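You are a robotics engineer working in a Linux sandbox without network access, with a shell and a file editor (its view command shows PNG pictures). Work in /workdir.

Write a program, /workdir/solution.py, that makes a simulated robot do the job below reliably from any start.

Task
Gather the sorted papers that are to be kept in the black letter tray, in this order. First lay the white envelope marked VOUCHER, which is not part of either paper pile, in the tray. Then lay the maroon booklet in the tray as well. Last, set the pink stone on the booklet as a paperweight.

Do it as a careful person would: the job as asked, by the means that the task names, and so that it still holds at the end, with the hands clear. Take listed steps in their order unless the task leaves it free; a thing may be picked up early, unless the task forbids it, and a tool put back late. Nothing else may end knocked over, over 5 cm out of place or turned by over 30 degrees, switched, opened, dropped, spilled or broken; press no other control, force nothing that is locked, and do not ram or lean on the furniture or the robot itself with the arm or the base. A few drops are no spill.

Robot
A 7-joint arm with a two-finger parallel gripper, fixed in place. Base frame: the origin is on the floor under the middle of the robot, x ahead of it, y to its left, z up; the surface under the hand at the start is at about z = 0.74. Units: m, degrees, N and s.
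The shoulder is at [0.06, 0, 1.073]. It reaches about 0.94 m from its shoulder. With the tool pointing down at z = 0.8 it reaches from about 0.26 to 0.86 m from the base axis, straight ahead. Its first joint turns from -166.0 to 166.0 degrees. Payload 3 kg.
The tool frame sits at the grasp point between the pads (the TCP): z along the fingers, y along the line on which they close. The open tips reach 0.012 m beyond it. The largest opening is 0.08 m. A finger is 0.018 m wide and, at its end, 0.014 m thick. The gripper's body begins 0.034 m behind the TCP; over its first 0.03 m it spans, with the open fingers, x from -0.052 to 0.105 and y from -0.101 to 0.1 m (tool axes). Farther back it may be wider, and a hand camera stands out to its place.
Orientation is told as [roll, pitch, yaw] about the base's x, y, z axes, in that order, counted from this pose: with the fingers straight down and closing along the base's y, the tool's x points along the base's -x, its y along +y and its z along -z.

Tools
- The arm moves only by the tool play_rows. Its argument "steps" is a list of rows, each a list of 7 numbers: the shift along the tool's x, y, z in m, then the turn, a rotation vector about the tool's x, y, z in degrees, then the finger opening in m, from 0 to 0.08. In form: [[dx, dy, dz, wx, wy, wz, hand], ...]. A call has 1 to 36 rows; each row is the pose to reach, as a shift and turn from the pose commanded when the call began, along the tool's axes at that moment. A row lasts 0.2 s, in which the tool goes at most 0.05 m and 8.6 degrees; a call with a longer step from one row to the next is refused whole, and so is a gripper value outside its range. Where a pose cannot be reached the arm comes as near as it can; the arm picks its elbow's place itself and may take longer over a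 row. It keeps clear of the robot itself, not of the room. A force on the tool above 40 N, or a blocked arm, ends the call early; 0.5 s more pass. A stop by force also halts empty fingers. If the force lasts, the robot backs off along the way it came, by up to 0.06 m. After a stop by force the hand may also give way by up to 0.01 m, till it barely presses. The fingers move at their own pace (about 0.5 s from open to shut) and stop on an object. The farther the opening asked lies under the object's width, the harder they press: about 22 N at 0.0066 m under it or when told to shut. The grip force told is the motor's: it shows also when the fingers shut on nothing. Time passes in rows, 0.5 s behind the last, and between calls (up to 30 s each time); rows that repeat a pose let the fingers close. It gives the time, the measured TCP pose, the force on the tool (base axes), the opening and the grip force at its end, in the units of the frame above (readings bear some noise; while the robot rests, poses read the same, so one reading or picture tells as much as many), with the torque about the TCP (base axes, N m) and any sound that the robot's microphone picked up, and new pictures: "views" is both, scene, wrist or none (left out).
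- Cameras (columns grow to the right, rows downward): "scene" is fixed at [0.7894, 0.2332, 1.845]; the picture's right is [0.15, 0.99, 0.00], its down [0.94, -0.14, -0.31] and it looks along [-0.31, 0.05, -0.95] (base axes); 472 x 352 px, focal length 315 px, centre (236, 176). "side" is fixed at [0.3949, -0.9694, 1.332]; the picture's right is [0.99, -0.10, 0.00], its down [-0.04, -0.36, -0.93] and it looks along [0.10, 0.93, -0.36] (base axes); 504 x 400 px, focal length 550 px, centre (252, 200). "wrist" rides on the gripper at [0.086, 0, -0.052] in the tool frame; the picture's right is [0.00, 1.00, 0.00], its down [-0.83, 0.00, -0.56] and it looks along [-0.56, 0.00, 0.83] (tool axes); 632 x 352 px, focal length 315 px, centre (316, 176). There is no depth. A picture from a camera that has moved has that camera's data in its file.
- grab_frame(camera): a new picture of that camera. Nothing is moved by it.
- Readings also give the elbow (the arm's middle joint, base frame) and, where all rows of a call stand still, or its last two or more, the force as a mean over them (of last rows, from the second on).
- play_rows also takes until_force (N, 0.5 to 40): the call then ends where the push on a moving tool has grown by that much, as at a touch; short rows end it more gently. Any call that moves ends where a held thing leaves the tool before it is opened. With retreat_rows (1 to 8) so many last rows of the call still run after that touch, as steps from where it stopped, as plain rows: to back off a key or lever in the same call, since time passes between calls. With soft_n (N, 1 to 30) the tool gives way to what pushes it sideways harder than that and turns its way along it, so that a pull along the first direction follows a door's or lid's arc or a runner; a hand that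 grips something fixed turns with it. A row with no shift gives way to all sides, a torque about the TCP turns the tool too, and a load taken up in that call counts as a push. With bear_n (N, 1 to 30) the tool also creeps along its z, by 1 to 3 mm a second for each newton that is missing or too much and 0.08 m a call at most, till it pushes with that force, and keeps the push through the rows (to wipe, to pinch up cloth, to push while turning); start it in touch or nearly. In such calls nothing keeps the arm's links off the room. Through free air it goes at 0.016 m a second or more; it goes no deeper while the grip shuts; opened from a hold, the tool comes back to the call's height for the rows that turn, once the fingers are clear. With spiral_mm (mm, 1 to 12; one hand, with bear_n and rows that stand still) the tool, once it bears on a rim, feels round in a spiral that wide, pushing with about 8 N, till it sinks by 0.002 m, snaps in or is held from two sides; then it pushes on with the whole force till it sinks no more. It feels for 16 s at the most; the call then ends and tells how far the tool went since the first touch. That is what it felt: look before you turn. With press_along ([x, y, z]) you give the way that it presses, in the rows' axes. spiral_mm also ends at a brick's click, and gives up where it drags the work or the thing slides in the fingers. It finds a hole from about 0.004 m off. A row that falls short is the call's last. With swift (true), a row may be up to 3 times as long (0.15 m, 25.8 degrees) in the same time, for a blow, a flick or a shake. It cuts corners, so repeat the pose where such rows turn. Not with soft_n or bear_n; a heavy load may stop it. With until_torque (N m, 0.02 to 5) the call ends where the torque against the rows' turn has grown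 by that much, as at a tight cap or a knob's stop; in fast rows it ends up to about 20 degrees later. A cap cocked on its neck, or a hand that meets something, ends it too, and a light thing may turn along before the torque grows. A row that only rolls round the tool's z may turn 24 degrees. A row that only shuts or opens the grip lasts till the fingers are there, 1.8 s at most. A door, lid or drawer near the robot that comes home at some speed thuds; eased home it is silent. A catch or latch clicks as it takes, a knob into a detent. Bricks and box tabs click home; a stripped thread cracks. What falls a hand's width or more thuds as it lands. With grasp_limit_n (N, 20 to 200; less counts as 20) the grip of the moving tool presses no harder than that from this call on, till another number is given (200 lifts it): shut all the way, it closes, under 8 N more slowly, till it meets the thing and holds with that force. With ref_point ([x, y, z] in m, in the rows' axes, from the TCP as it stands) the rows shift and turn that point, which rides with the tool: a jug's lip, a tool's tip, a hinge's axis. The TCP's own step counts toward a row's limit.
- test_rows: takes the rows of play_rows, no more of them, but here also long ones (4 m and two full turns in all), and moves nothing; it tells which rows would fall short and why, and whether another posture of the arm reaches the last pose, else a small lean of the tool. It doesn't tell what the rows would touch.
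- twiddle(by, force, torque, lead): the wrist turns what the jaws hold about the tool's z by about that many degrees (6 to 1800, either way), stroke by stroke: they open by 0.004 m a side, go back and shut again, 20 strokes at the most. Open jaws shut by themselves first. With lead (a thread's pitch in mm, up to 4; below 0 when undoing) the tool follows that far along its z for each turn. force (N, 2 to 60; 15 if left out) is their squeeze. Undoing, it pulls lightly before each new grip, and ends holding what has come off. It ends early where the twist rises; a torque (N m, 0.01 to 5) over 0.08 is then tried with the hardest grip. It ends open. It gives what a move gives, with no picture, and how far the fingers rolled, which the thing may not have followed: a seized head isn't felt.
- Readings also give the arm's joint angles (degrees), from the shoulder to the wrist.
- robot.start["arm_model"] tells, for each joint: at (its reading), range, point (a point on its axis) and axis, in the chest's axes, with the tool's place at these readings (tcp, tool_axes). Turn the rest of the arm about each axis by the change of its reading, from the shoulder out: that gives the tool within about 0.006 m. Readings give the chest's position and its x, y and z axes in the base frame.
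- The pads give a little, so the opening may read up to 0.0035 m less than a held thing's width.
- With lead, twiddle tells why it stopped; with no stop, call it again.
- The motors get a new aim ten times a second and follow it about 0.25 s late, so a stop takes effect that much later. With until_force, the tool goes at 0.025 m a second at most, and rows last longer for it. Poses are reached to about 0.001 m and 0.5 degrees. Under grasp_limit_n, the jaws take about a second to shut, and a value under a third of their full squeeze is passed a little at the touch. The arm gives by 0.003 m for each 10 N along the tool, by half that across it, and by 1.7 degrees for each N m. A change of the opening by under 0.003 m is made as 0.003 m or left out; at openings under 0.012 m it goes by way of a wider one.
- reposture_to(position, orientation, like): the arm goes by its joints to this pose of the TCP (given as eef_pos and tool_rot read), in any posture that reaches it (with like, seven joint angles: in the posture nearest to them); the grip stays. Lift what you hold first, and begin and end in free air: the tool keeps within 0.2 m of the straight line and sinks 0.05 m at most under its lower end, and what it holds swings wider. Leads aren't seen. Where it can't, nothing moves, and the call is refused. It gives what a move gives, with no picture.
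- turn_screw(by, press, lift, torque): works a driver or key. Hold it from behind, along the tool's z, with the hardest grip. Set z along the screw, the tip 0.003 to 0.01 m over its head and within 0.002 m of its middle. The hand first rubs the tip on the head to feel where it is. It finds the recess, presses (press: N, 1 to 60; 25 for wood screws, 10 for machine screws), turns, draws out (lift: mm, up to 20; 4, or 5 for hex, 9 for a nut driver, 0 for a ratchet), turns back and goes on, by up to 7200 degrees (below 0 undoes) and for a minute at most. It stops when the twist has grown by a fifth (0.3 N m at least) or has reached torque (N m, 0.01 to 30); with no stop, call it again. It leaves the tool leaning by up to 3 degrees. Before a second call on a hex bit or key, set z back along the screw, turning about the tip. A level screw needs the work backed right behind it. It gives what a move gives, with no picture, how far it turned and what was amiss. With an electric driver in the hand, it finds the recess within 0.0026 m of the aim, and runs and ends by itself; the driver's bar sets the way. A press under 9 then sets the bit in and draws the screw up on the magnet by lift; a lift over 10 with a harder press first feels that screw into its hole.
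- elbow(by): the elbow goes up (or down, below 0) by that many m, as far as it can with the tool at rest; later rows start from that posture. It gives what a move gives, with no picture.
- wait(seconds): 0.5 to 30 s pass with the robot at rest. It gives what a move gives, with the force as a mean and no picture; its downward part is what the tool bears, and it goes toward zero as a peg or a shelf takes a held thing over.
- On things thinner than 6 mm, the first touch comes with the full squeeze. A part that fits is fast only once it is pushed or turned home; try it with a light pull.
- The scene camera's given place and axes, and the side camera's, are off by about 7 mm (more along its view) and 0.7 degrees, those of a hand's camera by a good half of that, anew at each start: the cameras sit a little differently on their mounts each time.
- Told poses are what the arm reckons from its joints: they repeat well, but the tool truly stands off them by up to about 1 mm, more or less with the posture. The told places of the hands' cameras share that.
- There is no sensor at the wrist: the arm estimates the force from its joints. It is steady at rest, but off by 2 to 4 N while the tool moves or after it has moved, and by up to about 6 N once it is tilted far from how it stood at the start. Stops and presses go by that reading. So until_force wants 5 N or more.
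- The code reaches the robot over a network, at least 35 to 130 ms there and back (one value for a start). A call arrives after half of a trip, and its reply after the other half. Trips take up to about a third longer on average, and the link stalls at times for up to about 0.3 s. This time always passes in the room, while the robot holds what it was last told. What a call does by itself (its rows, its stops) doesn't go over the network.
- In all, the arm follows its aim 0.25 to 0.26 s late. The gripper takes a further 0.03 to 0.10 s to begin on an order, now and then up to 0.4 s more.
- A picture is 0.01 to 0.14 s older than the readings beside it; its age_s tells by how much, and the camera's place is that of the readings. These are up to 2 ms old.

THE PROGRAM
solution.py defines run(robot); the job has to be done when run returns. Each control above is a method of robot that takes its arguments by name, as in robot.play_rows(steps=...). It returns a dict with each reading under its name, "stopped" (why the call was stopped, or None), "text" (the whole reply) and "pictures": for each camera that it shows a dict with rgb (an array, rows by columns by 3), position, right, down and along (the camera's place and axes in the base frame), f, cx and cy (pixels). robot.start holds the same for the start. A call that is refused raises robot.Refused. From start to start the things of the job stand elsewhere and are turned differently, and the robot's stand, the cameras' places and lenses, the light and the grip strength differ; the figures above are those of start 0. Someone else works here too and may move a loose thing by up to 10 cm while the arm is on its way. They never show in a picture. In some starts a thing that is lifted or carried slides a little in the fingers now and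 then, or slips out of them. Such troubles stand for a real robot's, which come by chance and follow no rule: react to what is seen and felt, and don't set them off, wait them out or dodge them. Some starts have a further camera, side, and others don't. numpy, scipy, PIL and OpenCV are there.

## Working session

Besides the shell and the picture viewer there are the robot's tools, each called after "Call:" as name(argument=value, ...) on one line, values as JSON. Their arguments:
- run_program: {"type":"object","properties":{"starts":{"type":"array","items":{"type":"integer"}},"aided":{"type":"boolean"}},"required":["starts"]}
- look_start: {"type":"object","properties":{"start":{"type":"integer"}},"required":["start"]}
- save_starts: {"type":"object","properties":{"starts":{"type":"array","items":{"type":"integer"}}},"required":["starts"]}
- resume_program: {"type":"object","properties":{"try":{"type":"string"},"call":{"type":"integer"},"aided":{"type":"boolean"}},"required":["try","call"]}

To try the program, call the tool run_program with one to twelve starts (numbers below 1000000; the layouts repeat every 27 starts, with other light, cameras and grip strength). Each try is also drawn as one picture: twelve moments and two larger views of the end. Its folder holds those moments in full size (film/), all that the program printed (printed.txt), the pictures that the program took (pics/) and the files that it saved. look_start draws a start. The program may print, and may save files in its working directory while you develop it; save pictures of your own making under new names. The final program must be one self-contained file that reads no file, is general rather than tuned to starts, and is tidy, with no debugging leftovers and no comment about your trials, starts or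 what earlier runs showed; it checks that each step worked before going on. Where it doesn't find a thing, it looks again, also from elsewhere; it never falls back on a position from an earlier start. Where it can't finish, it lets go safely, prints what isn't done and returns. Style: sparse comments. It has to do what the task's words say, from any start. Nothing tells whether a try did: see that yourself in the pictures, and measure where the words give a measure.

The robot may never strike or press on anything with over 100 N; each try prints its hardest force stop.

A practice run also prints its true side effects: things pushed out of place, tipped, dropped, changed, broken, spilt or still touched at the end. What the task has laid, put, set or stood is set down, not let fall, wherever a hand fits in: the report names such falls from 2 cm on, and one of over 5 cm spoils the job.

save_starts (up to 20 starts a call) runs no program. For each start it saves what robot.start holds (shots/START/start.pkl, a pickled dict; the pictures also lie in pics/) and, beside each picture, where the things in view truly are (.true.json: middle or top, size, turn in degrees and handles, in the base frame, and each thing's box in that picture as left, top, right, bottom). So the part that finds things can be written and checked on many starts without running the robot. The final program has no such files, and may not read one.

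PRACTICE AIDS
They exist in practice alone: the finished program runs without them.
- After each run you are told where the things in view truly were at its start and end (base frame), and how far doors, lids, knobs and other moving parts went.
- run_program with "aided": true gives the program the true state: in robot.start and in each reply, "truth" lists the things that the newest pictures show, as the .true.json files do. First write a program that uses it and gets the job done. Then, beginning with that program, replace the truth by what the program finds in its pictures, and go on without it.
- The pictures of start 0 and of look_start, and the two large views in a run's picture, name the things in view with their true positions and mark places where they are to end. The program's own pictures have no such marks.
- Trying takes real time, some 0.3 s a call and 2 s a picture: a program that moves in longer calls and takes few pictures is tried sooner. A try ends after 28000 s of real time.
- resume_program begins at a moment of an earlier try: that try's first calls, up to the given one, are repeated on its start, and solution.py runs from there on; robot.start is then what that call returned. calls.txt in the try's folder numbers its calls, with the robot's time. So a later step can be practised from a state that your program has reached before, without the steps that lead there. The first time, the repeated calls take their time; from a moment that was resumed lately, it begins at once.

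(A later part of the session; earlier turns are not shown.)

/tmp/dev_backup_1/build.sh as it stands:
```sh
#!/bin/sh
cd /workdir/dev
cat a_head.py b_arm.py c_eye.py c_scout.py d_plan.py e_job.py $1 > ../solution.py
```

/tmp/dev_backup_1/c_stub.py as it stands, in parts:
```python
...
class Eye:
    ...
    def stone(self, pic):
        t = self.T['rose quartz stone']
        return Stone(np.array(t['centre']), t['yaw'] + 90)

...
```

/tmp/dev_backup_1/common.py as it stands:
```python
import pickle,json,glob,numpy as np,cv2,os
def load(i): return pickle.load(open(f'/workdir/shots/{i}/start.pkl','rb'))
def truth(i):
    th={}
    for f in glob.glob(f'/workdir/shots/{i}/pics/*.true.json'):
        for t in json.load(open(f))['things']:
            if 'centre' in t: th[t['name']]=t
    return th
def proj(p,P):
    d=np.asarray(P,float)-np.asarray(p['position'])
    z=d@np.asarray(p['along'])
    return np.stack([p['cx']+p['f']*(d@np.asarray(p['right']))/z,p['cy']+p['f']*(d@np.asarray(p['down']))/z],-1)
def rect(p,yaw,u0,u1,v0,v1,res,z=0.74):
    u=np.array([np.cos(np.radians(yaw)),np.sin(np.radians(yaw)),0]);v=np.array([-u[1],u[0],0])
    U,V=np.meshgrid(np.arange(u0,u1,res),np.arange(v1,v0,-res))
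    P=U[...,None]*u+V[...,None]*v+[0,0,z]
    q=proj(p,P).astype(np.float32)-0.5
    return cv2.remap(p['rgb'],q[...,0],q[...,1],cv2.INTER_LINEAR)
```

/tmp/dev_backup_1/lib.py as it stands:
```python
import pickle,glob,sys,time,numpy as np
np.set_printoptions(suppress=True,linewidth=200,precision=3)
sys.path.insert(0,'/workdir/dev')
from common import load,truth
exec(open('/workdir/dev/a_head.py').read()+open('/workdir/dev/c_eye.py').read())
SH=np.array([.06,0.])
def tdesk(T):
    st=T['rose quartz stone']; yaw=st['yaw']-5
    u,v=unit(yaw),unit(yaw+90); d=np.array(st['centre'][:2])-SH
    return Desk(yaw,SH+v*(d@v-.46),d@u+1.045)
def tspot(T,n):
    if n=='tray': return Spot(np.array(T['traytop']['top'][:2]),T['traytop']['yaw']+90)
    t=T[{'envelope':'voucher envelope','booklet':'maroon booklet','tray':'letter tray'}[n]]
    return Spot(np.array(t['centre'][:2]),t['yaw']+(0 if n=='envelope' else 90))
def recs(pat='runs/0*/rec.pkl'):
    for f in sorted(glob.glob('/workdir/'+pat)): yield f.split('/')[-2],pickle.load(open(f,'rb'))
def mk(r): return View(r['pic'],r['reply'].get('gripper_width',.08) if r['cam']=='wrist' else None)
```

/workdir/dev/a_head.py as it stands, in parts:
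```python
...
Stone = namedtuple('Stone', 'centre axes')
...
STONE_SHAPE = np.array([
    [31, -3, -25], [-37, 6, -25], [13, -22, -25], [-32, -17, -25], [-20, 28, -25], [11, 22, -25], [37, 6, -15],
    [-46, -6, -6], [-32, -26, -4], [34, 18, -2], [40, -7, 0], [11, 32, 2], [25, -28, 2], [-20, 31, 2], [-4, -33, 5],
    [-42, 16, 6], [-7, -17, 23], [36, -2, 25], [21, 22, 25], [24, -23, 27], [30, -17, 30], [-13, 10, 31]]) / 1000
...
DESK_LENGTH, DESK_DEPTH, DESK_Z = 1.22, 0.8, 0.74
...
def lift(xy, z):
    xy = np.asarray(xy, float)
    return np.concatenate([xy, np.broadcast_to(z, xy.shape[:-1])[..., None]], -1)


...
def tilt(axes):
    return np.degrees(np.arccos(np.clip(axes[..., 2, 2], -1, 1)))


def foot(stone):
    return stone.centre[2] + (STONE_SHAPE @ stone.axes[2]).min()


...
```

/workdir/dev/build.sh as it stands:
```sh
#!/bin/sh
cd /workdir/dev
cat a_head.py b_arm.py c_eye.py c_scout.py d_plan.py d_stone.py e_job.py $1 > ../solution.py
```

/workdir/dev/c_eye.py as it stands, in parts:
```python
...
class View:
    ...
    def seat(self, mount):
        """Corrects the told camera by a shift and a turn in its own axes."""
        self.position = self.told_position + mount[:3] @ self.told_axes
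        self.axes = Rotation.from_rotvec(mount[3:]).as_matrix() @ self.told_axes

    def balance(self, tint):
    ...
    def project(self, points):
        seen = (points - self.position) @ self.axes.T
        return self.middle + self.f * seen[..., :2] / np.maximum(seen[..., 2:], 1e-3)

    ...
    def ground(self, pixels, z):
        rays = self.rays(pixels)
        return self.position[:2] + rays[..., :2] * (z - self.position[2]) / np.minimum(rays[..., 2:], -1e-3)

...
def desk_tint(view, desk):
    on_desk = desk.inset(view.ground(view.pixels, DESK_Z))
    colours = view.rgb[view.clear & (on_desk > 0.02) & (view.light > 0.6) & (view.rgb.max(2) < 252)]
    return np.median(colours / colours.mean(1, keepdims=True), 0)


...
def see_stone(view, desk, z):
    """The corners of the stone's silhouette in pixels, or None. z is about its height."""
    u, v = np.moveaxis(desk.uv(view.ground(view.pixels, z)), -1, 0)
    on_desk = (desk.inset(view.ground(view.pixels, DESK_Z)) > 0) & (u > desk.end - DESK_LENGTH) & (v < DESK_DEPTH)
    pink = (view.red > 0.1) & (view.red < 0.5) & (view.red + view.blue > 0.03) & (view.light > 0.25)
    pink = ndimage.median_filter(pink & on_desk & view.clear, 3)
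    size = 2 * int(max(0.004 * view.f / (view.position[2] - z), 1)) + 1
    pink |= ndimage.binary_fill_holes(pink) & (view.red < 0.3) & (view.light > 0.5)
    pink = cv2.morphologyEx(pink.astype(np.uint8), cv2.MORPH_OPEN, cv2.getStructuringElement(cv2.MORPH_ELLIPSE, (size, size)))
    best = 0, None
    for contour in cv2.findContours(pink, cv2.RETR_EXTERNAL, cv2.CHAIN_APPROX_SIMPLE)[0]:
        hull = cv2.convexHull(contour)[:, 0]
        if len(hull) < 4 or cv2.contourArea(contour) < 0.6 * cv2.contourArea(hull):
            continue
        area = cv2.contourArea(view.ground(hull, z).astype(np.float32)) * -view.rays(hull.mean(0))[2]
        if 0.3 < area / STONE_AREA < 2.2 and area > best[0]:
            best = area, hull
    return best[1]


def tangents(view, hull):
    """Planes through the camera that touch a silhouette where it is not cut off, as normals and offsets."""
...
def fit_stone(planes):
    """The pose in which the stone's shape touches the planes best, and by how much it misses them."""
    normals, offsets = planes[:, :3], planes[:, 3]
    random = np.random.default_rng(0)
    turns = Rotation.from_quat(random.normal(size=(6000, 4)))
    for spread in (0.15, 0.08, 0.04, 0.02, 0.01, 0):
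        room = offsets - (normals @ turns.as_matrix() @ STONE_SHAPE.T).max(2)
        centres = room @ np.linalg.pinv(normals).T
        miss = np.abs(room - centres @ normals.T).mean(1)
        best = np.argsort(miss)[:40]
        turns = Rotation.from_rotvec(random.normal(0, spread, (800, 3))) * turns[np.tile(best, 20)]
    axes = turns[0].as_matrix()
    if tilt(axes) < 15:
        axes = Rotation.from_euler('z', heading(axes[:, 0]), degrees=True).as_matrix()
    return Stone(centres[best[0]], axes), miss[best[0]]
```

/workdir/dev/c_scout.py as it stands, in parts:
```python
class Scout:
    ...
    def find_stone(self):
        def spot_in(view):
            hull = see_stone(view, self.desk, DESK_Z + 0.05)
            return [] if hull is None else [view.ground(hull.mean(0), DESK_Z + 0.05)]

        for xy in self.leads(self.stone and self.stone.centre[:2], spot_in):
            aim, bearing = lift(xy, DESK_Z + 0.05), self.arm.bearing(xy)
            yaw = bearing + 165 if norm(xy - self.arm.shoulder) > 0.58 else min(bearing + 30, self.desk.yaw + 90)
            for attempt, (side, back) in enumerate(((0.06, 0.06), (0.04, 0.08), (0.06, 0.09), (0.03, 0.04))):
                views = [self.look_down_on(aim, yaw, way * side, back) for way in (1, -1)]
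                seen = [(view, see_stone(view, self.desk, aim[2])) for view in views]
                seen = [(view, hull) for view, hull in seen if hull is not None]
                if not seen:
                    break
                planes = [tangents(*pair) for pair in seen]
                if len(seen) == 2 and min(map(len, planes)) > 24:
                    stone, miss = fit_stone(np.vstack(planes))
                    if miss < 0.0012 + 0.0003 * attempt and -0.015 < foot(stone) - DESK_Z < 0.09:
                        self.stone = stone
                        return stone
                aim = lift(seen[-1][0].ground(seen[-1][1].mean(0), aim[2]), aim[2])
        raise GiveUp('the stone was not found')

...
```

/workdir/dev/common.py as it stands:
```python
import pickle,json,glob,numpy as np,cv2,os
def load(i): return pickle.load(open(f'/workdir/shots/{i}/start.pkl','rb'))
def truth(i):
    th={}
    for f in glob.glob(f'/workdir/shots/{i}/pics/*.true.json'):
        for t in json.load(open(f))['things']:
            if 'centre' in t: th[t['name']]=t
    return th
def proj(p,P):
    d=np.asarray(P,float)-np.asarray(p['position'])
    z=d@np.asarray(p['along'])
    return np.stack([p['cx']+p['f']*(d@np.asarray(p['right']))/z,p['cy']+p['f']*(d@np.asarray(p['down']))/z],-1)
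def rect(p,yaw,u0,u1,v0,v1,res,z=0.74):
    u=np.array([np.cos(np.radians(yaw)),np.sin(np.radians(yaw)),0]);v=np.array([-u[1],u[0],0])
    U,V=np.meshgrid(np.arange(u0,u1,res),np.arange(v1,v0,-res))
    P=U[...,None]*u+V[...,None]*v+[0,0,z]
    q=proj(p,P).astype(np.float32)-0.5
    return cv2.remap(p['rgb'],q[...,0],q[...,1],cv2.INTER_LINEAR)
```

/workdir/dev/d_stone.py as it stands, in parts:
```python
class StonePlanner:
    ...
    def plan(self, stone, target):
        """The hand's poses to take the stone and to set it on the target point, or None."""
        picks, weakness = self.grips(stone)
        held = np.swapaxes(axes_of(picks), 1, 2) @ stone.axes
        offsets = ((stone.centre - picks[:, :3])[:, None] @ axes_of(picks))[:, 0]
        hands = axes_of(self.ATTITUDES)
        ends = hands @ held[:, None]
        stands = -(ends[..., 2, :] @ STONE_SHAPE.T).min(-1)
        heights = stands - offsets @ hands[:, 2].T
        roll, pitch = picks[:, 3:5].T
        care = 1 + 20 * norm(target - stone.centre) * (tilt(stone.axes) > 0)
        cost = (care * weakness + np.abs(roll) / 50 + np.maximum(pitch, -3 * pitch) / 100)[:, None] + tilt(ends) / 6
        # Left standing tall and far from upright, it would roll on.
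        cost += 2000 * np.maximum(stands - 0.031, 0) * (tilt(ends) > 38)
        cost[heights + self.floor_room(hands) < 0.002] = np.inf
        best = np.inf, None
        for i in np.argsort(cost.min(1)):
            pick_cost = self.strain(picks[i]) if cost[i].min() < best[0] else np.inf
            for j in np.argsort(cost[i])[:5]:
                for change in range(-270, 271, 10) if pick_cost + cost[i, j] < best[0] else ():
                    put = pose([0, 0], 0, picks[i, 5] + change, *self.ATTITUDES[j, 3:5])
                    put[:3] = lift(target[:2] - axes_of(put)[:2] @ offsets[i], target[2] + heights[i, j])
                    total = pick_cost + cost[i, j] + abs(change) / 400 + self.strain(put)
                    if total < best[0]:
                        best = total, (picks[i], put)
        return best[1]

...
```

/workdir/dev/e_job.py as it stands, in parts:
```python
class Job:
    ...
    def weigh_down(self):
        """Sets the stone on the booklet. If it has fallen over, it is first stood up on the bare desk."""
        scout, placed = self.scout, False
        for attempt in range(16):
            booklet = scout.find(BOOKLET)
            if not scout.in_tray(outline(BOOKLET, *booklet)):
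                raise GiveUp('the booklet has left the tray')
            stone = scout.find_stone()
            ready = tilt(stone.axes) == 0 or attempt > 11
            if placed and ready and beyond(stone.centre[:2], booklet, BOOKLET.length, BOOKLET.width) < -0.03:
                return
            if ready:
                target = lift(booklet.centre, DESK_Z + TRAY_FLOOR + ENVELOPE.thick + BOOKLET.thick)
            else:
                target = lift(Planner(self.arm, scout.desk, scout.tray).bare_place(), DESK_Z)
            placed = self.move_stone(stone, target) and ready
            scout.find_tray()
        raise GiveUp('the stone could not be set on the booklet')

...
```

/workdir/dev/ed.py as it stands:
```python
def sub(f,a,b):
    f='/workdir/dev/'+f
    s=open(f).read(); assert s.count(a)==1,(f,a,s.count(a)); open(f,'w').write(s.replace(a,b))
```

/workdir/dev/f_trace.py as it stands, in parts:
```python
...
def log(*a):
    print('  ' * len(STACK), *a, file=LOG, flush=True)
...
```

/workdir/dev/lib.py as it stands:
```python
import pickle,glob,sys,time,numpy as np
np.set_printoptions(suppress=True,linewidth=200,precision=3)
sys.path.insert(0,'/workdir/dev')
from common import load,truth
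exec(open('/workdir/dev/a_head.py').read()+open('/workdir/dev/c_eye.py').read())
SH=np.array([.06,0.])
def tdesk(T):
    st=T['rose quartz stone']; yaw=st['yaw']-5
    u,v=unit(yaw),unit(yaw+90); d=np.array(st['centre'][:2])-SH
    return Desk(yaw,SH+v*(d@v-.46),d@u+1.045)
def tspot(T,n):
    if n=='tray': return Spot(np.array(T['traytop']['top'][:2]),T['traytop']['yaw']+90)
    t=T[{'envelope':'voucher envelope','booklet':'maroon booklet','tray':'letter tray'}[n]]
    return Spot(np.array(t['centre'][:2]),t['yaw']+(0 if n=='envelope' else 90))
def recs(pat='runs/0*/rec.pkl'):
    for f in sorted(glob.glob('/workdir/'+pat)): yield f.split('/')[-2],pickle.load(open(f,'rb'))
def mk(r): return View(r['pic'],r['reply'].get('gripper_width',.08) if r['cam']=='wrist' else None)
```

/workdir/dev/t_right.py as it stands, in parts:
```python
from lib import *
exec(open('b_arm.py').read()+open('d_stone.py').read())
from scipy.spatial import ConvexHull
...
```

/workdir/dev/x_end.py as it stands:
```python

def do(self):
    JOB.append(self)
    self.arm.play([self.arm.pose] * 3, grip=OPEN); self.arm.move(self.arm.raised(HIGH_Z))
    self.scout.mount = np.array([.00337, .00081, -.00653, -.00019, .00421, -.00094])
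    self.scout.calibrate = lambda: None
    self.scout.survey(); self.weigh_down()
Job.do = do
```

```bash
cd /workdir && cat runs/022*/log.txt | grep -v "find booklet\|find_tray" | cut -c1-150; cat runs/012_start48/log.txt | tail -22 | cut -c1-170
```

```text
 ~ envelope [ 0.002 -0.007  0.   ] -1 z 0.745 tilt 0 #1
 ~ booklet [ 0.003 -0.007  0.   ] -1 z 0.747 tilt 0 #1
 ~ stone [ 0.004 -0.01  -0.094] -2 z 0.778 tilt 0 #1
 SOUND ['heard: thud']
 survey -> None desk yaw -45.10 stone uv [-0.662  0.105] #13
 find_stone -> [0.084 0.107] foot 0.747 tilt 0 err [-0.1  0.1 -2.5] 0 pics 3 #21
   plan [ 0.409  0.228  0.776 15.     5.    40.193] [ 0.733  0.012  0.769 15.     5.    40.193]
   feel True [-0. -1. -0.] calls 1 [-1.1 -1.5  2.8] True
     ~ stone [0.    0.    0.082] 0 z 0.86 tilt 0 #29
     ~ stone [ 0.325 -0.215  0.001] 0 z 0.861 tilt 0 #30
     ~ stone [-0.001  0.002 -0.093] 0 z 0.768 tilt 0 #31
     feel True [-0.  1.  9.] calls 1 [ 0.9 -2.3 -1.1] True
   carry_stone [ 0.733  0.012  0.769 15.     5.    40.193] -> True w 0.0625 q [ -0.  53.  -0.  81.  10.  60. -46.] #31
 move_stone [0.084 0.107] foot 0.747 tilt 0 -> True w 0.0795 q [ -1.  50.  -1.  76.   9.  68. -46.] #33
 find_stone -> [0.465 0.187] foot 0.730 tilt 0 err [ 0.4  0.5 -9.7] 0 pics 8 #55
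   plan [ 0.733  0.014  0.758  0.    10.    38.212] [ 0.407  0.229  0.778  0.    10.    38.212]
   stone_still_there -> False  #58
 move_stone [0.465 0.187] foot 0.730 tilt 0 -> False w 0.0795 q [  7.  45.  -5.  86.  -3.  58. -33.] #58
 find_stone -> [0.466 0.185] foot 0.728 tilt 0 err [  4.8   1.6 -12.1] 0 pics 4 #72
   plan [ 0.732  0.013  0.753  0.     5.    29.025] [ 0.732  0.013  0.765  0.     5.    29.025]
   stone_still_there -> False  #76
 move_stone [0.466 0.185] foot 0.728 tilt 0 -> False w 0.0795 q [ 12.  43. -13.  92.   8.  51. -32.] #76
 find_stone -> [0.465 0.187] foot 0.730 tilt 0 err [ 1.   0.9 -9.7] 0 pics 8 #101
   plan [ 0.734  0.014  0.756  0.     5.    35.24 ] [ 0.733  0.012  0.766  0.     5.    35.24 ]
   feel False [ 1. -0.  8.] calls 2 [-1.5 -0.2  3.4] True
     feel False [ 0.  0. 31.] calls 2 [-0.1 -0.4  2.7] True
     ~ stone [-0.006 -0.022  0.   ] 1 z 0.768 tilt 0 #117
   drag_stone [0.465 0.187] foot 0.730 tilt 0 -> None  #118
 move_stone [0.465 0.187] foot 0.730 tilt 0 -> False w 0.0 q [ -7.  39.   6. 101.  -6.  41. -67.] #118
 find_stone -> [0.475 0.167] foot 0.729 tilt 0 err [ -0.1   1.5 -11. ] 0 pics 8 #140
   plan [ 0.727 -0.007  0.757  0.    10.    39.42 ] [ 0.406  0.229  0.778  0.    10.    39.42 ]
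   feel False [1. 1. 9.] calls 2 [-0.6 -0.7  2.8] True
   stone_still_there -> False  #148
 move_stone [0.475 0.167] foot 0.729 tilt 0 -> False w 0.08 q [  1.  44.   1.  88.  -8.  56. -33.] #148
 find_stone -> [0.477 0.164] foot 0.729 tilt 0 err [  4.2   1.4 -11.4] 0 pics 4 #162
   plan [ 0.726 -0.01   0.754  0.    10.    33.112] [ 0.405  0.23   0.776  0.    10.    43.112]
   stone_still_there -> False  #165
 move_stone [0.477 0.164] foot 0.729 tilt 0 -> False w 0.08 q [  6.  44.  -5.  88.  -2.  57. -31.] #165
 find_stone -> [0.476 0.165] foot 0.729 tilt 0 err [  4.    2.3 -10.7] 0 pics 4 #179
   plan [ 0.725 -0.009  0.754  0.     5.    33.186] [ 0.732  0.013  0.765  0.     5.    33.186]
   stone_still_there -> False  #182
 move_stone [0.476 0.165] foot 0.729 tilt 0 -> False w 0.08 q [  9.  41. -10.  94.   5.  50. -36.] #182
 find_stone -> [0.475 0.167] foot 0.730 tilt 0 err [ -0.3   0.9 -10.3] 0 pics 8 #204
   plan [ 0.727 -0.007  0.757  0.    10.    39.365] [ 0.407  0.229  0.778  0.    10.    39.365]
   stone_still_there -> False  #207
 move_stone [0.475 0.167] foot 0.730 tilt 0 -> False w 0.08 q [ 16.  45. -18.  88.   7.  56. -42.] #207
 find_stone -> [0.475 0.167] foot 0.730 tilt 0 err [-0.4  1.1 -9.6] 0 pics 8 #233
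   plan [ 0.727 -0.007  0.758  0.    10.    39.391] [ 0.406  0.229  0.778  0.    10.    39.391]
   stone_still_there -> False  #236
 move_stone [0.475 0.167] foot 0.730 tilt 0 -> False w 0.08 q [ 26.  48. -31.  88.  19.  58. -48.] #236
 find_stone -> [0.476 0.166] foot 0.729 tilt 0 err [ -0.2   0.6 -10.7] 0 pics 8 #259
   plan [ 0.727 -0.008  0.757  0.    10.    39.34 ] [ 0.407  0.228  0.778  0.    10.    39.34 ]
   stone_still_there -> False  #262
 move_stone [0.476 0.166] foot 0.729 tilt 0 -> False w 0.08 q [  7.  44.  -7.  88.  -2.  56. -37.] #262
 find_stone -> [0.476 0.167] foot 0.734 tilt 0 err [ 0.7  0.6 -6.4] 0 pics 4 #276
   plan [ 0.728 -0.008  0.761  0.    10.    39.349] [ 0.407  0.23   0.778  0.    10.    39.349]
   feel True [1. 0. 4.] calls 1 [-0.2 -0.6  3.5] True
     ~ stone [0.001 0.    0.092] 0 z 0.86 tilt 2 #284
     ~ stone [-0.323  0.237 -0.001] 0 z 0.859 tilt 7 #285
     ~ stone [ 0.     0.    -0.078] 0 z 0.781 tilt 7 #286
     feel True [-0.  0. 15.] calls 1 [-0.5 -0.2  0.4] True
   carry_stone [ 0.407  0.23   0.778  0.    10.    39.349] -> True w 0.0633 q [ 40.  18.  -5. 145.   2.  26.  -7.] #286
   ~ stone [ 0.001 -0.001 -0.003] 0 z 0.778 tilt 0 #287
 move_stone [0.476 0.167] foot 0.734 tilt 0 -> True w 0.08 q [ 40.   8.  -6. 144.  -0.  37.  -5.] #288
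 find_stone -> [0.083 0.106] foot 0.747 tilt 0 err [ 0.6  0.6 -3.5] 0 pics 2 #297
 lay booklet -> True w 0.0795 q [ 10.  30.  28. 107. -12.  92. -83.] #152
 find booklet -> [0.074 0.109] -6 err [-1.2  1.7] -0.5 pics 1 #155
 find_stone -> [-0.301  0.457] -87 err [0.9 1.4 0.6] -2.3 pics 3 #162
 pick_stone [-0.301  0.457] -87 -> [  0.382   0.745   0.81    0.     20.    227.667] w 0.0651 q [  70.   60.   -3.   70.   -8.   32. -153.] #168
   ~ stone [-0.008 -0.019  0.069] 0 z 0.872 tilt 0 #169
   ~ envelope [-0.008 -0.014  0.   ] -1 z 0.745 tilt 0 #170
   ~ booklet [-0.007 -0.015  0.   ] -1 z 0.747 tilt 0 #170
   ~ stone [ 0.045 -0.39  -0.1  ] 111 z 0.772 tilt 124 #170
   STOP #170 stopped in row 19: the held thing left the tool; the commanded pose is now the measured one
 set_stone [-0.301  0.457] -87 -> False w 0.0 q [  43.    1.   -6.  162.   -4.   -3. -177.] #170
   ~ stone [0.    0.003 0.   ] 3 z 0.772 tilt 128 #171
 find booklet -> [0.079 0.094] -7 err [-0.8  1.9] -0.4 pics 1 #173
 find_tray -> [0.084 0.159] 84 err [2.  3.3] -0.1 pics 1 #176
 find_stone -> [0.016 0.192] 31 err [-0.3 -3.7  4.2] 1.8 pics 4 #184
   ~ stone [0.001 0.003 0.   ] 0 z 0.772 tilt 128 #190
 pick_stone [0.016 0.192] 31 -> [  0.42    0.337   0.783   0.      0.    165.78 ] w 0.0651 q [  30.   25.   11.  137.  -15.   20. -112.] #190
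   ~ stone [-0.016 -0.013  0.096] 0 z 0.868 tilt 128 #191
   ~ stone [-0.016 -0.104  0.   ] 48 z 0.868 tilt 126 #192
   ~ stone [ 0.001  0.001 -0.09 ] -2 z 0.778 tilt 126 #193
   ~ stone [-0.001  0.    -0.001] 2 z 0.777 tilt 128 #194
 set_stone [0.016 0.192] 31 -> True w 0.0798 q [  15.    1.   18.  156.   -0.   23. -182.] #195
 find booklet -> [0.079 0.093] -7 err [-1.3  1.6] -0.3 pics 1 #198
```

```bash
cd /workdir/dev && cat > q.py <<'E'
from lib import *
rec=pickle.load(open('/workdir/runs/022_start48/rec.pkl','rb'))
d=tdesk(pickle.load(open('/workdir/runs/012_start48/rec.pkl','rb'))[0]['T'])
tint=desk_tint(mk([r for r in rec if r['tag']=='survey' and r['cam']=='wrist'][-1]),d)
ims=[]
for r in [r for r in rec if r['tag'] in('find_stone','stone_still_there') and r['cam']=='wrist' and 15<r['n']<77][:16]:
    v=mk(r); v.seat(r['mount']); v.balance(tint); st=r['T']['rose quartz stone']
    h=see_stone(v,d,.79); im=r['pic']['rgb'][:,:,::-1].copy()
    if h is not None: cv2.polylines(im,[h],True,(0,255,0),1)
    A=Rotation.from_euler('z',st['yaw'],degrees=True).as_matrix()
    p=v.project(np.array(st['centre'])+(STONE_SHAPE+[.003,0,-.003])@A.T)
    cv2.polylines(im,[cv2.convexHull(p.astype(np.int32))],True,(255,0,0),1)
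    c=p.mean(0).astype(int); im=cv2.copyMakeBorder(im,150,150,150,150,0)[c[1]+10:c[1]+290,c[0]+10:c[0]+290]
    cv2.putText(im,f"{r['n']} {r['tag']}",(3,14),0,0.45,(0,0,255),1); ims.append(im)
while len(ims)%4: ims.append(ims[0]*0)
cv2.imwrite('/tmp/a.png',np.vstack([np.hstack(ims[k:k+4]) for k in range(0,len(ims),4)]))
E
python3 q.py
```

```text
(no output)
```

View /tmp/a.png

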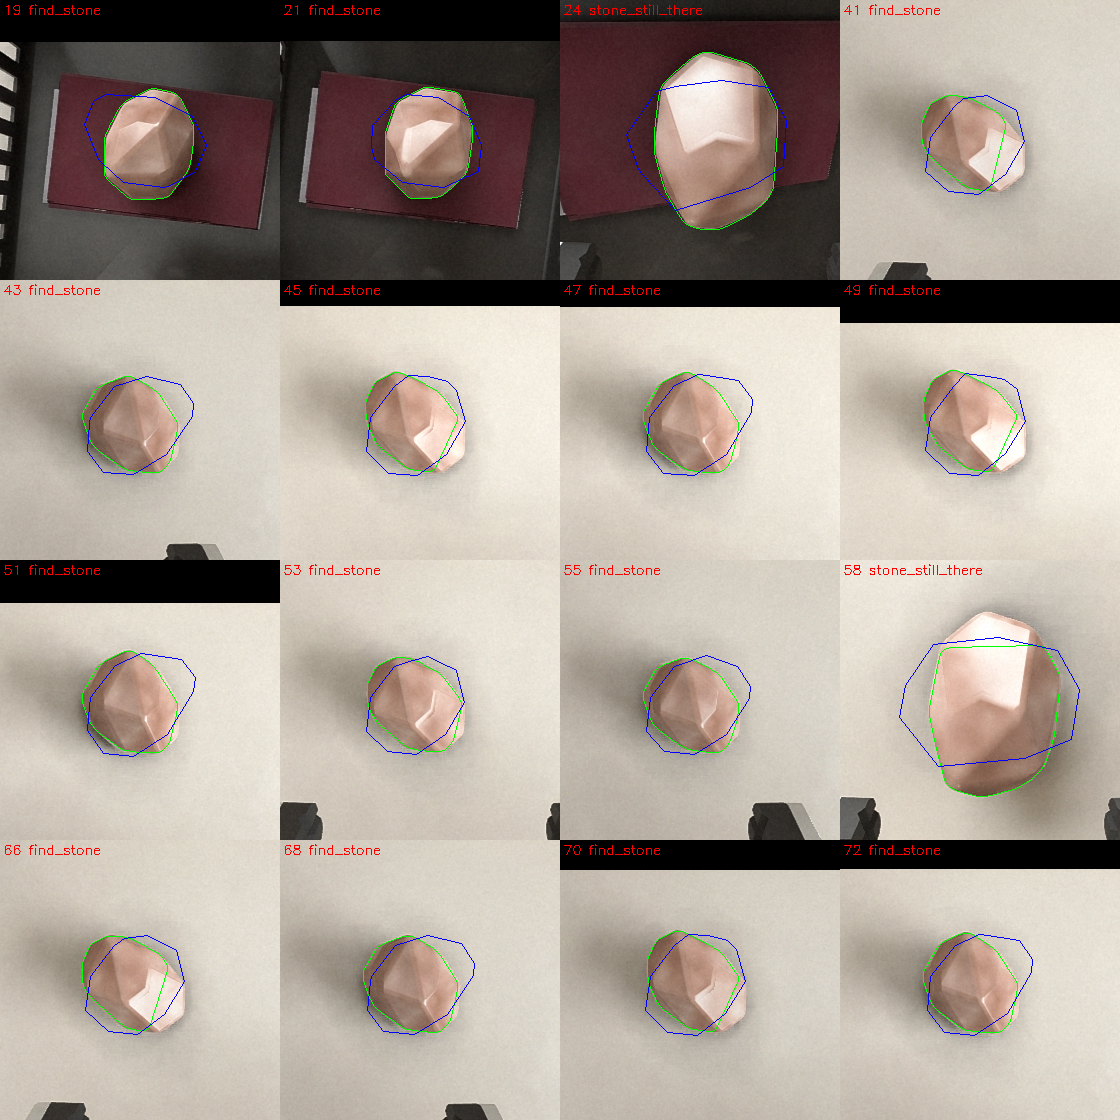

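```bash
cd /workdir/dev && cat > q.py <<'E'
from lib import *
rec=pickle.load(open('/workdir/runs/022_start48/rec.pkl','rb'))
d=tdesk(pickle.load(open('/workdir/runs/012_start48/rec.pkl','rb'))[0]['T'])
tint=desk_tint(mk([r for r in rec if r['tag']=='survey' and r['cam']=='wrist'][-1]),d)
ims=[]
for r in [r for r in rec if r['n'] in (41,43,45,58,66)]:
    v=mk(r); v.seat(r['mount']); t=desk_tint(v,d); print(np.log(t/tint)); v.balance(t); st=r['T']['rose quartz stone']
    c=v.project(np.array(st['centre'])).astype(int)
    for im in (r['pic']['rgb'][:,:,::-1],v.red,v.red+v.blue,v.blue):
        if im.ndim==2: im=cv2.applyColorMap(np.clip((im+.05)/.2*255,0,255).astype(np.uint8),cv2.COLORMAP_JET)
        ims.append(cv2.copyMakeBorder(np.ascontiguousarray(im),150,150,150,150,0)[c[1]+40:c[1]+260,c[0]+10:c[0]+290])
cv2.imwrite('/tmp/a.png',np.vstack([np.hstack(ims[k:k+4]) for k in range(0,len(ims),4)]))
E
python3 q.py
```

```text
[ 0.002 -0.001 -0.002]
[ 0.003 -0.    -0.003]
[ 0.003 -0.001 -0.002]
[ 0.003 -0.001 -0.003]
[ 0.002 -0.001 -0.002]
```

View /tmp/a.png

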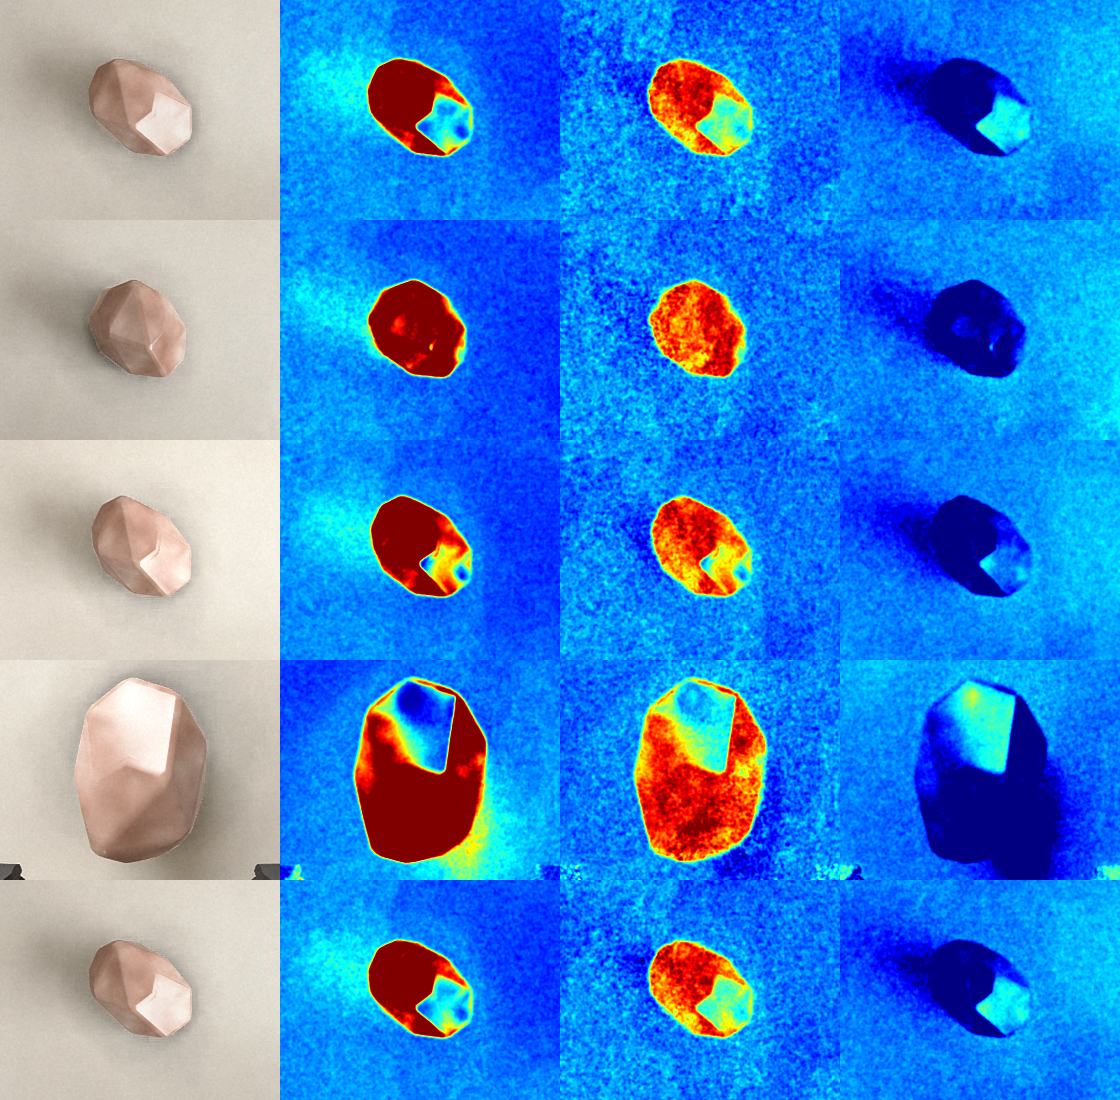

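```bash
cd /workdir/dev && python3 - <<'E'
from ed import sub
sub('c_eye.py','''    pink = (view.red > 0.1) & (view.red < 0.5) & (view.red + view.blue > 0.03) & (view.light > 0.25)
    pink = ndimage.median_filter(pink & on_desk & view.clear, 3)
    size = 2 * int(max(0.004 * view.f / (view.position[2] - z), 1)) + 1
    pink |= ndimage.binary_fill_holes(pink) & (view.red < 0.3) & (view.light > 0.5)
    pink = cv2.morphologyEx(pink.astype(np.uint8), cv2.MORPH_OPEN, cv2.getStructuringElement(cv2.MORPH_ELLIPSE, (size, size)))
    best = 0, None
    for contour in cv2.findContours(pink, cv2.RETR_EXTERNAL, cv2.CHAIN_APPROX_SIMPLE)[0]:
''','''    blush, scale = view.red + view.blue, view.f / (view.position[2] - z)
    brush = cv2.getStructuringElement(cv2.MORPH_ELLIPSE, (2 * int(max(0.004 * scale, 1)) + 1,) * 2)

    def solid(mask):
        mask = ndimage.median_filter(mask & on_desk & view.clear, 3)
        mask |= ndimage.binary_fill_holes(mask) & (view.red < 0.3) & (view.light > 0.5)
        return cv2.morphologyEx(mask.astype(np.uint8), cv2.MORPH_OPEN, brush)

    pink = (view.red > 0.1) & (view.red < 0.5) & (blush > 0.03) & (view.light > 0.25)
    away = ndimage.distance_transform_edt(solid(pink) == 0) / scale
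    near = (away > 0) & (away < 0.03)
    if near.any():
        # Faces that mirror the light keep only a faint blush.
        pink |= near & (view.light > 0.85) & (view.red < 0.3) & (blush > np.median(blush[near]) + 0.035)
    best = 0, None
    for contour in cv2.findContours(solid(pink), cv2.RETR_EXTERNAL, cv2.CHAIN_APPROX_SIMPLE)[0]:
''')
sub('e_job.py','tilt(stone.axes) == 0','tilt(stone.axes) < 1')
sub('d_stone.py','(tilt(stone.axes) > 0)','(tilt(stone.axes) > 1)')
E
cat > t_fit.py <<'E'
from lib import *
import sys
for pat in sys.argv[1:]:
  for name,rec in recs(pat):
    r0=pickle.load(open(glob.glob('/workdir/runs/01[24]_'+name.split('_')[1])[0]+'/rec.pkl','rb')) if name[:3] in('019','020','022') else rec
    d=tdesk(next(r for r in r0 if 'rose quartz stone' in r['T'])['T'])
    tint=desk_tint(mk([r for r in rec if r['tag']=='survey' and r['cam']=='wrist'][-1]),d)
    rs=[r for r in rec if r['tag']=='find_stone' and r['cam']=='wrist' and abs(r['reply']['tool_rot'][1]-32)<2]
    rs=[r for i,r in enumerate(rs) if i==len(rs)-1 or rs[i+1]['n']>r['n']+1][:24]
    out=[]
    for a,b in zip(rs[::2],rs[1::2]):
        P=[]
        for r in (a,b):
            v=mk(r); v.seat(r0[-1]['mount']); v.balance(tint); h=see_stone(v,d,.79)
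            if h is not None: P.append(tangents(v,h))
        if len(P)<2 or min(map(len,P))<25: out.append('-'); continue
        s,miss=fit_stone(np.vstack(P)); t=b['T']['rose quartz stone']
        out.append(f"{(1000*(s.centre-s.axes@[.003,0,-.003]-t['centre'])).round().astype(int)} t{t['tilt']}{tilt(s.axes)-t['tilt']:+.0f} m{miss*1000:.1f}")
    print(name,' | '.join(out))
E
python3 t_fit.py 'runs/019*/rec.pkl' 'runs/020*/rec.pkl' 'runs/022*/rec.pkl'
```

```text
019_start48 [ 0 -1 -2] t128+1 m0.9 | [-1 -1 -4] t128+2 m0.7 | [ 0 -1 -4] t111-1 m0.7 | [ 0 -1 -3] t111-1 m0.7 | [ 0 -1 -3] t111-0 m0.6 | [ 0  0 -6] t85+2 m0.6 | [ 0 -1 -6] t85+0 m0.5 | [ 0 -1 -6] t85-3 m0.7 | [ 0 -1 -7] t85+2 m0.5 | [ 0 -1 -5] t85-4 m0.5 | [ 0 -1 -6] t85+1 m0.7 | [ 0 -1 -5] t85-4 m0.7
020_start61 [0 0 0] t85+0 m0.7 | [ 0 -1 -5] t70+4 m0.8 | [-1 -1 -5] t70+3 m0.8 | [ 0  0 -1] t0+0 m0.7 | [0 0 0] t0+0 m0.7
022_start48 [ 0  0 -3] t0+0 m0.5 | [ 1  1 -7] t0+0 m0.7 | [ 1  0 -6] t0+0 m0.5 | [ 2  1 -8] t0+0 m1.4 | [ 0 -1 -9] t0+0 m0.5 | [ 0  0 -8] t0+0 m0.4 | [ 1 -1 -7] t0+0 m0.6 | [ 0  0 -8] t0+0 m0.5 | [ 1  0 -4] t0+0 m0.6 | [ 1  0 -7] t0+0 m0.6 | [ 1  0 -7] t0+0 m0.5 | [ 0  0 -4] t0+0 m0.6
```

```bash
cd /workdir/dev && python3 - <<'E'
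from ed import sub
sub('c_eye.py','''        centres = room @ np.linalg.pinv(normals).T
        miss = np.abs(room - centres @ normals.T).mean(1)
''','''        shifts = room @ np.linalg.pinv(terms).T
        miss = np.abs(room - shifts @ terms.T).mean(1) + np.abs(shifts[:, 3]) / 10
''')
sub('c_eye.py','''    random = np.random.default_rng(0)
''','''    # The fourth term lets the outline swell a little, as it does on a dark ground.
    terms, random = lift(normals, 1.0), np.random.default_rng(0)
''')
sub('c_eye.py','Stone(centres[best[0]], axes)','Stone(shifts[best[0], :3], axes)')
E
python3 t_fit.py 'runs/019*/rec.pkl' 'runs/020*/rec.pkl' 'runs/022*/rec.pkl' 'runs/01[5-8]*/rec.pkl'
```

```text
019_start48 [ 0 -1 -3] t128+1 m0.9 | [-1 -1 -4] t128+2 m0.7 | [ 0 -1 -4] t111-1 m0.7 | [ 0 -1 -4] t111+1 m0.7 | [ 0 -1 -3] t111-0 m0.6 | [ 0  0 -6] t85+2 m0.6 | [ 0 -1 -6] t85-0 m0.5 | [ 0 -1 -6] t85-2 m0.7 | [ 0 -1 -9] t85+2 m0.5 | [ 0 -1 -4] t85-4 m0.5 | [ 0 -1 -4] t85+1 m0.7 | [ 0 -1 -4] t85-4 m0.7
020_start61 [ 0  0 -3] t85+3 m0.7 | [-1 -1 -4] t70+5 m0.8 | [-1 -1 -5] t70+4 m0.8 | [0 0 0] t0+0 m0.6 | [ 0  0 -2] t0+0 m0.6
022_start48 [ 0  0 -3] t0+0 m0.5 | [ 1  1 -4] t0+0 m0.7 | [ 1  0 -5] t0+0 m0.6 | [ 3  2 -1] t0+18 m1.5 | [  0  -1 -12] t0+0 m0.5 | [ 0  0 -6] t0+0 m0.4 | [  1  -1 -11] t0+0 m0.6 | [ 0  0 -7] t0+0 m0.5 | [ 1  0 -4] t0+0 m0.6 | [ 1  0 -6] t0+0 m0.7 | [ 1  0 -8] t0+0 m0.5 | [ 0  0 -4] t0+0 m0.6
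015_start60 [ 0  0 -2] t0+0 m0.6
016_start58 
017_start58 [ 0 -1 -2] t0+0 m0.5 | [ 0 -1 -1] t0+0 m0.4 | [ 0 -1 -2] t0+0 m0.5
017_start59 [ 1 -1  0] t0+0 m0.5 | [ 1 -1  0] t0+0 m0.5 | [ 1 -1 -1] t0+0 m0.6
017_start60 [-1  1 -2] t0+0 m0.6 | [0 0 3] t0+0 m0.5 | [ 0  0 -1] t0+0 m0.5 | [-1  0  0] t0+0 m0.5
017_start61 [ 0  0 -2] t0+0 m0.5 | [ 1  0 -6] t0+0 m0.5 | [ 0  0 -2] t0+0 m0.5 | [ 0 -1 -1] t0+0 m0.5
```

```bash
cd /workdir/dev && python3 - <<'E'
from ed import sub
sub('c_eye.py','''        shifts = room @ np.linalg.pinv(terms).T
        miss = np.abs(room - shifts @ terms.T).mean(1) + np.abs(shifts[:, 3]) / 10
''','''        centres = room @ np.linalg.pinv(normals).T
        miss = np.abs(room - centres @ normals.T).mean(1)
''')
sub('c_eye.py','''    # The fourth term lets the outline swell a little, as it does on a dark ground.
    terms, random = lift(normals, 1.0), np.random.default_rng(0)
''','''    random = np.random.default_rng(0)
''')
sub('c_eye.py','Stone(shifts[best[0], :3], axes)','Stone(centres[best[0]], axes)')
sub('c_scout.py','''                        self.stone = stone
                        return stone
''','''                        self.stone = Stone(stone.centre + [0, 0, max(DESK_Z - foot(stone), 0)], stone.axes)
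                        return self.stone
''')
E
./build.sh "f_trace.py x_end.py"
```

```text
(no output)
```

Call:
resume_program(try="012_start48", call=195, aided=true)

```text
start 48: the program ran to its end; ended at 564 s after 149 calls; force stops 0; side effects: none; picture: runs/023_start48/film.png
truly, at the start (base frame, m): voucher envelope middle [0.887, -0.102, 0.741], turned -33.0 degrees; letter tray top [0.443, 0.261, 0.744], turned 129.0 degrees; maroon booklet middle [0.651, 0.012, 0.742], turned 68.0 degrees; rose quartz stone middle [0.383, 0.746, 0.803], turned -40.0 degrees
truly, at the end (base frame, m): voucher envelope middle [0.402, 0.224, 0.745], turned 128.0 degrees; letter tray top [0.443, 0.261, 0.744], turned 129.0 degrees; maroon booklet middle [0.396, 0.221, 0.747], turned -142.0 degrees; rose quartz stone middle [0.395, 0.222, 0.778], turned -53.0 degrees; letter tray middle [0.443, 0.261, 0.772], turned 129.0 degrees; note sheet middle [0.489, 0.612, 0.74], its own corners [[0.401, 0.632, 0.74], [0.437, 0.538, 0.74], [0.577, 0.592, 0.74], [0.541, 0.685, 0.74]], 100% lying open
truly, parts that move: button of the front black pen slides from 0 (shut) to 6 (open) mm: -0 at the start, -0 to -0 on the way, -0 at the end
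```

```bash
cd /workdir && cat runs/023*/log.txt | grep -v "find booklet\|find_tray" | cut -c1-150; dev/build.sh f_trace.py
```

```text
 survey -> None desk yaw -45.25 stone uv [-0.732  0.2  ] #13
 find_stone -> [0.017 0.197] foot 0.742 tilt 128 err [-0.3 -0.9 -2.4] -0 pics 3 #21
   plan [  0.426   0.336   0.775   0.      0.    -13.239] [  0.733   0.008   0.772  15.      5.    -13.239]
   feel True [ 0.  0. -0.] calls 1 [-0.9 -1.4  3.6] False
     ~ stone [-0.001 -0.001  0.085] 0 z 0.857 tilt 128 #28
     ~ stone [ 0.308 -0.326  0.001] -12 z 0.858 tilt 117 #29
     ~ stone [ 0.     0.    -0.088] -6 z 0.77 tilt 114 #30
     feel True [ 0.  0. 10.] calls 1 [-1.3 -2.  -0.1] True
   carry_stone [  0.733   0.008   0.772  15.      5.    -13.239] -> True w 0.0642 q [-4. 47.  3. 94. 20. 43. -4.] #30
   ~ stone [-0.001 -0.002  0.   ] -3 z 0.77 tilt 111 #31
 move_stone [0.017 0.197] foot 0.742 tilt 128 -> True w 0.08 q [-6. 40.  2. 95. 19. 49. -3.] #32
 find_stone -> [0.466 0.183] foot 0.740 tilt 111 err [-0.1 -0.  -0.6] -0 pics 2 #41
   plan [  0.733   0.014   0.774  20.     25.    145.83 ] [  0.734   0.012   0.776 -20.     -5.    145.83 ]
   feel True [-0. -1. -1.] calls 1 [1.1 1.3 2.7] False
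   ~ stone [-0.001  0.     0.   ] 0 z 0.77 tilt 110 #47
     ~ stone [-0.001 -0.001  0.026] 0 z 0.796 tilt 110 #48
     ~ stone [0.001 0.002 0.004] -115 z 0.8 tilt 71 #49
     ~ stone [ 0.001  0.001 -0.024] 0 z 0.776 tilt 71 #50
     feel True [ 1.  1. 12.] calls 1 [ 0.  -2.3 -0.9] True
   carry_stone [  0.734   0.012   0.776 -20.     -5.    145.83 ] -> True w 0.0566 q [ -35.   53.   36.  101.  -16.   30. -144.] #50
   ~ stone [-0.01   0.005 -0.002] -25 z 0.774 tilt 70 #51
 move_stone [0.466 0.183] foot 0.740 tilt 111 -> True w 0.0796 q [ -42.   45.   41.  105.  -13.   34. -146.] #52
 find_stone -> [0.455 0.181] foot 0.740 tilt 69 err [-0.5 -0.3 -1. ] -1 pics 2 #63
   plan [  0.724   0.016   0.774 -20.     20.     -0.544] [  0.733   0.008   0.776  20.    -20.     -0.544]
   feel True [ 0.  1. -0.] calls 1 [ 1.3 -1.5  3.8] False
     ~ stone [ 0.    -0.001  0.026] 1 z 0.8 tilt 70 #71
     ~ stone [ 0.009 -0.008  0.003] -29 z 0.803 tilt 20 #72
     ~ stone [ 0.     0.001 -0.025] 0 z 0.778 tilt 20 #73
     feel True [ 1.  0. 10.] calls 1 [-1.2 -1.6 -0.5] True
   carry_stone [  0.733   0.008   0.776  20.    -20.     -0.544] -> True w 0.069 q [-11.  44.  13. 106.  45.  17. -48.] #73
   ~ stone [ 0.002  0.    -0.01 ] 6 z 0.768 tilt 0 #74
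 move_stone [0.455 0.181] foot 0.740 tilt 69 -> True w 0.08 q [-14.  33.  12. 114.  45.  21. -48.] #75
 find_stone -> [0.466 0.187] foot 0.740 tilt 0 err [ 0.3 -0.2  0. ] 0 pics 2 #85
   plan [  0.735   0.012   0.764   0.      0.    158.058] [  0.396   0.222   0.774   0.      0.    218.058]
   feel True [-0. -0. -1.] calls 1 [-0.7 -2.   1.7] False
     ~ stone [ 0.002 -0.001  0.097] -2 z 0.865 tilt 1 #94
     ~ stone [-0.052  0.092 -0.09 ] -178 z 0.775 tilt 99 #95
     STOP #95 stopped in row 5: the held thing left the tool; the commanded pose is now the measured one
   carry_stone [  0.396   0.222   0.774   0.      0.    218.058] -> False w 0.0 q [ -10.   25.   17.  119.  -12.   37. -160.] #95
   ~ stone [ 0.005 -0.018 -0.001] -121 z 0.774 tilt 70 #96
 move_stone [0.466 0.187] foot 0.740 tilt 0 -> False w 0.08 q [ -12.   18.   19.  119.   -8.   45. -162.] #97
 find_stone -> [0.384 0.205] foot 0.740 tilt 74 err [ 0.2  0.2 -1. ] 4 pics 2 #107
   plan [  0.691   0.084   0.775 -20.     20.     32.573] [  0.734   0.009   0.779  20.    -20.     32.573]
   feel True [-0. -0. -1.] calls 1 [-1.  -0.6  2.9] False
     ~ stone [0.002 0.    0.081] 6 z 0.855 tilt 65 #115
     ~ stone [ 0.046 -0.071  0.005] -30 z 0.86 tilt 20 #116
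     ~ stone [-0.001 -0.001 -0.082] 0 z 0.778 tilt 20 #117
     feel True [-0. -0.  9.] calls 1 [ 0.2 -1.  -2.3] True
   carry_stone [  0.734   0.009   0.779  20.    -20.     32.573] -> True w 0.0655 q [-15.  47.  13.  97.  30.  39. -66.] #117
   ~ stone [ 0.013 -0.004 -0.01 ] 14 z 0.768 tilt 0 #118
 move_stone [0.384 0.205] foot 0.740 tilt 74 -> True w 0.08 q [-18.  39.  12. 100.  30.  44. -66.] #119
 find_stone -> [0.475 0.195] foot 0.740 tilt 0 err [-0.4  0.7  0. ] 0 pics 2 #129
   plan [ 0.748  0.012  0.768  0.    10.    28.995] [ 0.397  0.223  0.778  0.    10.    38.995]
   feel True [-0.  0. -0.] calls 1 [-1.1 -1.7  3.2] False
     ~ stone [0.    0.001 0.094] 0 z 0.862 tilt 0 #136
     ~ stone [-0.35   0.209 -0.001] 10 z 0.861 tilt 0 #137
     ~ stone [ 0.001  0.002 -0.083] 0 z 0.778 tilt 0 #138
     feel True [1. 1. 9.] calls 1 [-0.4 -1.7 -0.3] True
   carry_stone [ 0.397  0.223  0.778  0.    10.    38.995] -> True w 0.0642 q [ 42.  19.  -8. 147.   4.  25.  -8.] #138
 move_stone [0.475 0.195] foot 0.740 tilt 0 -> True w 0.08 q [ 43.   8.  -9. 146.   1.  36.  -5.] #140
 find_stone -> [0.079 0.097] foot 0.747 tilt 0 err [ 0.7  0.6 -2.6] 0 pics 2 #149
```

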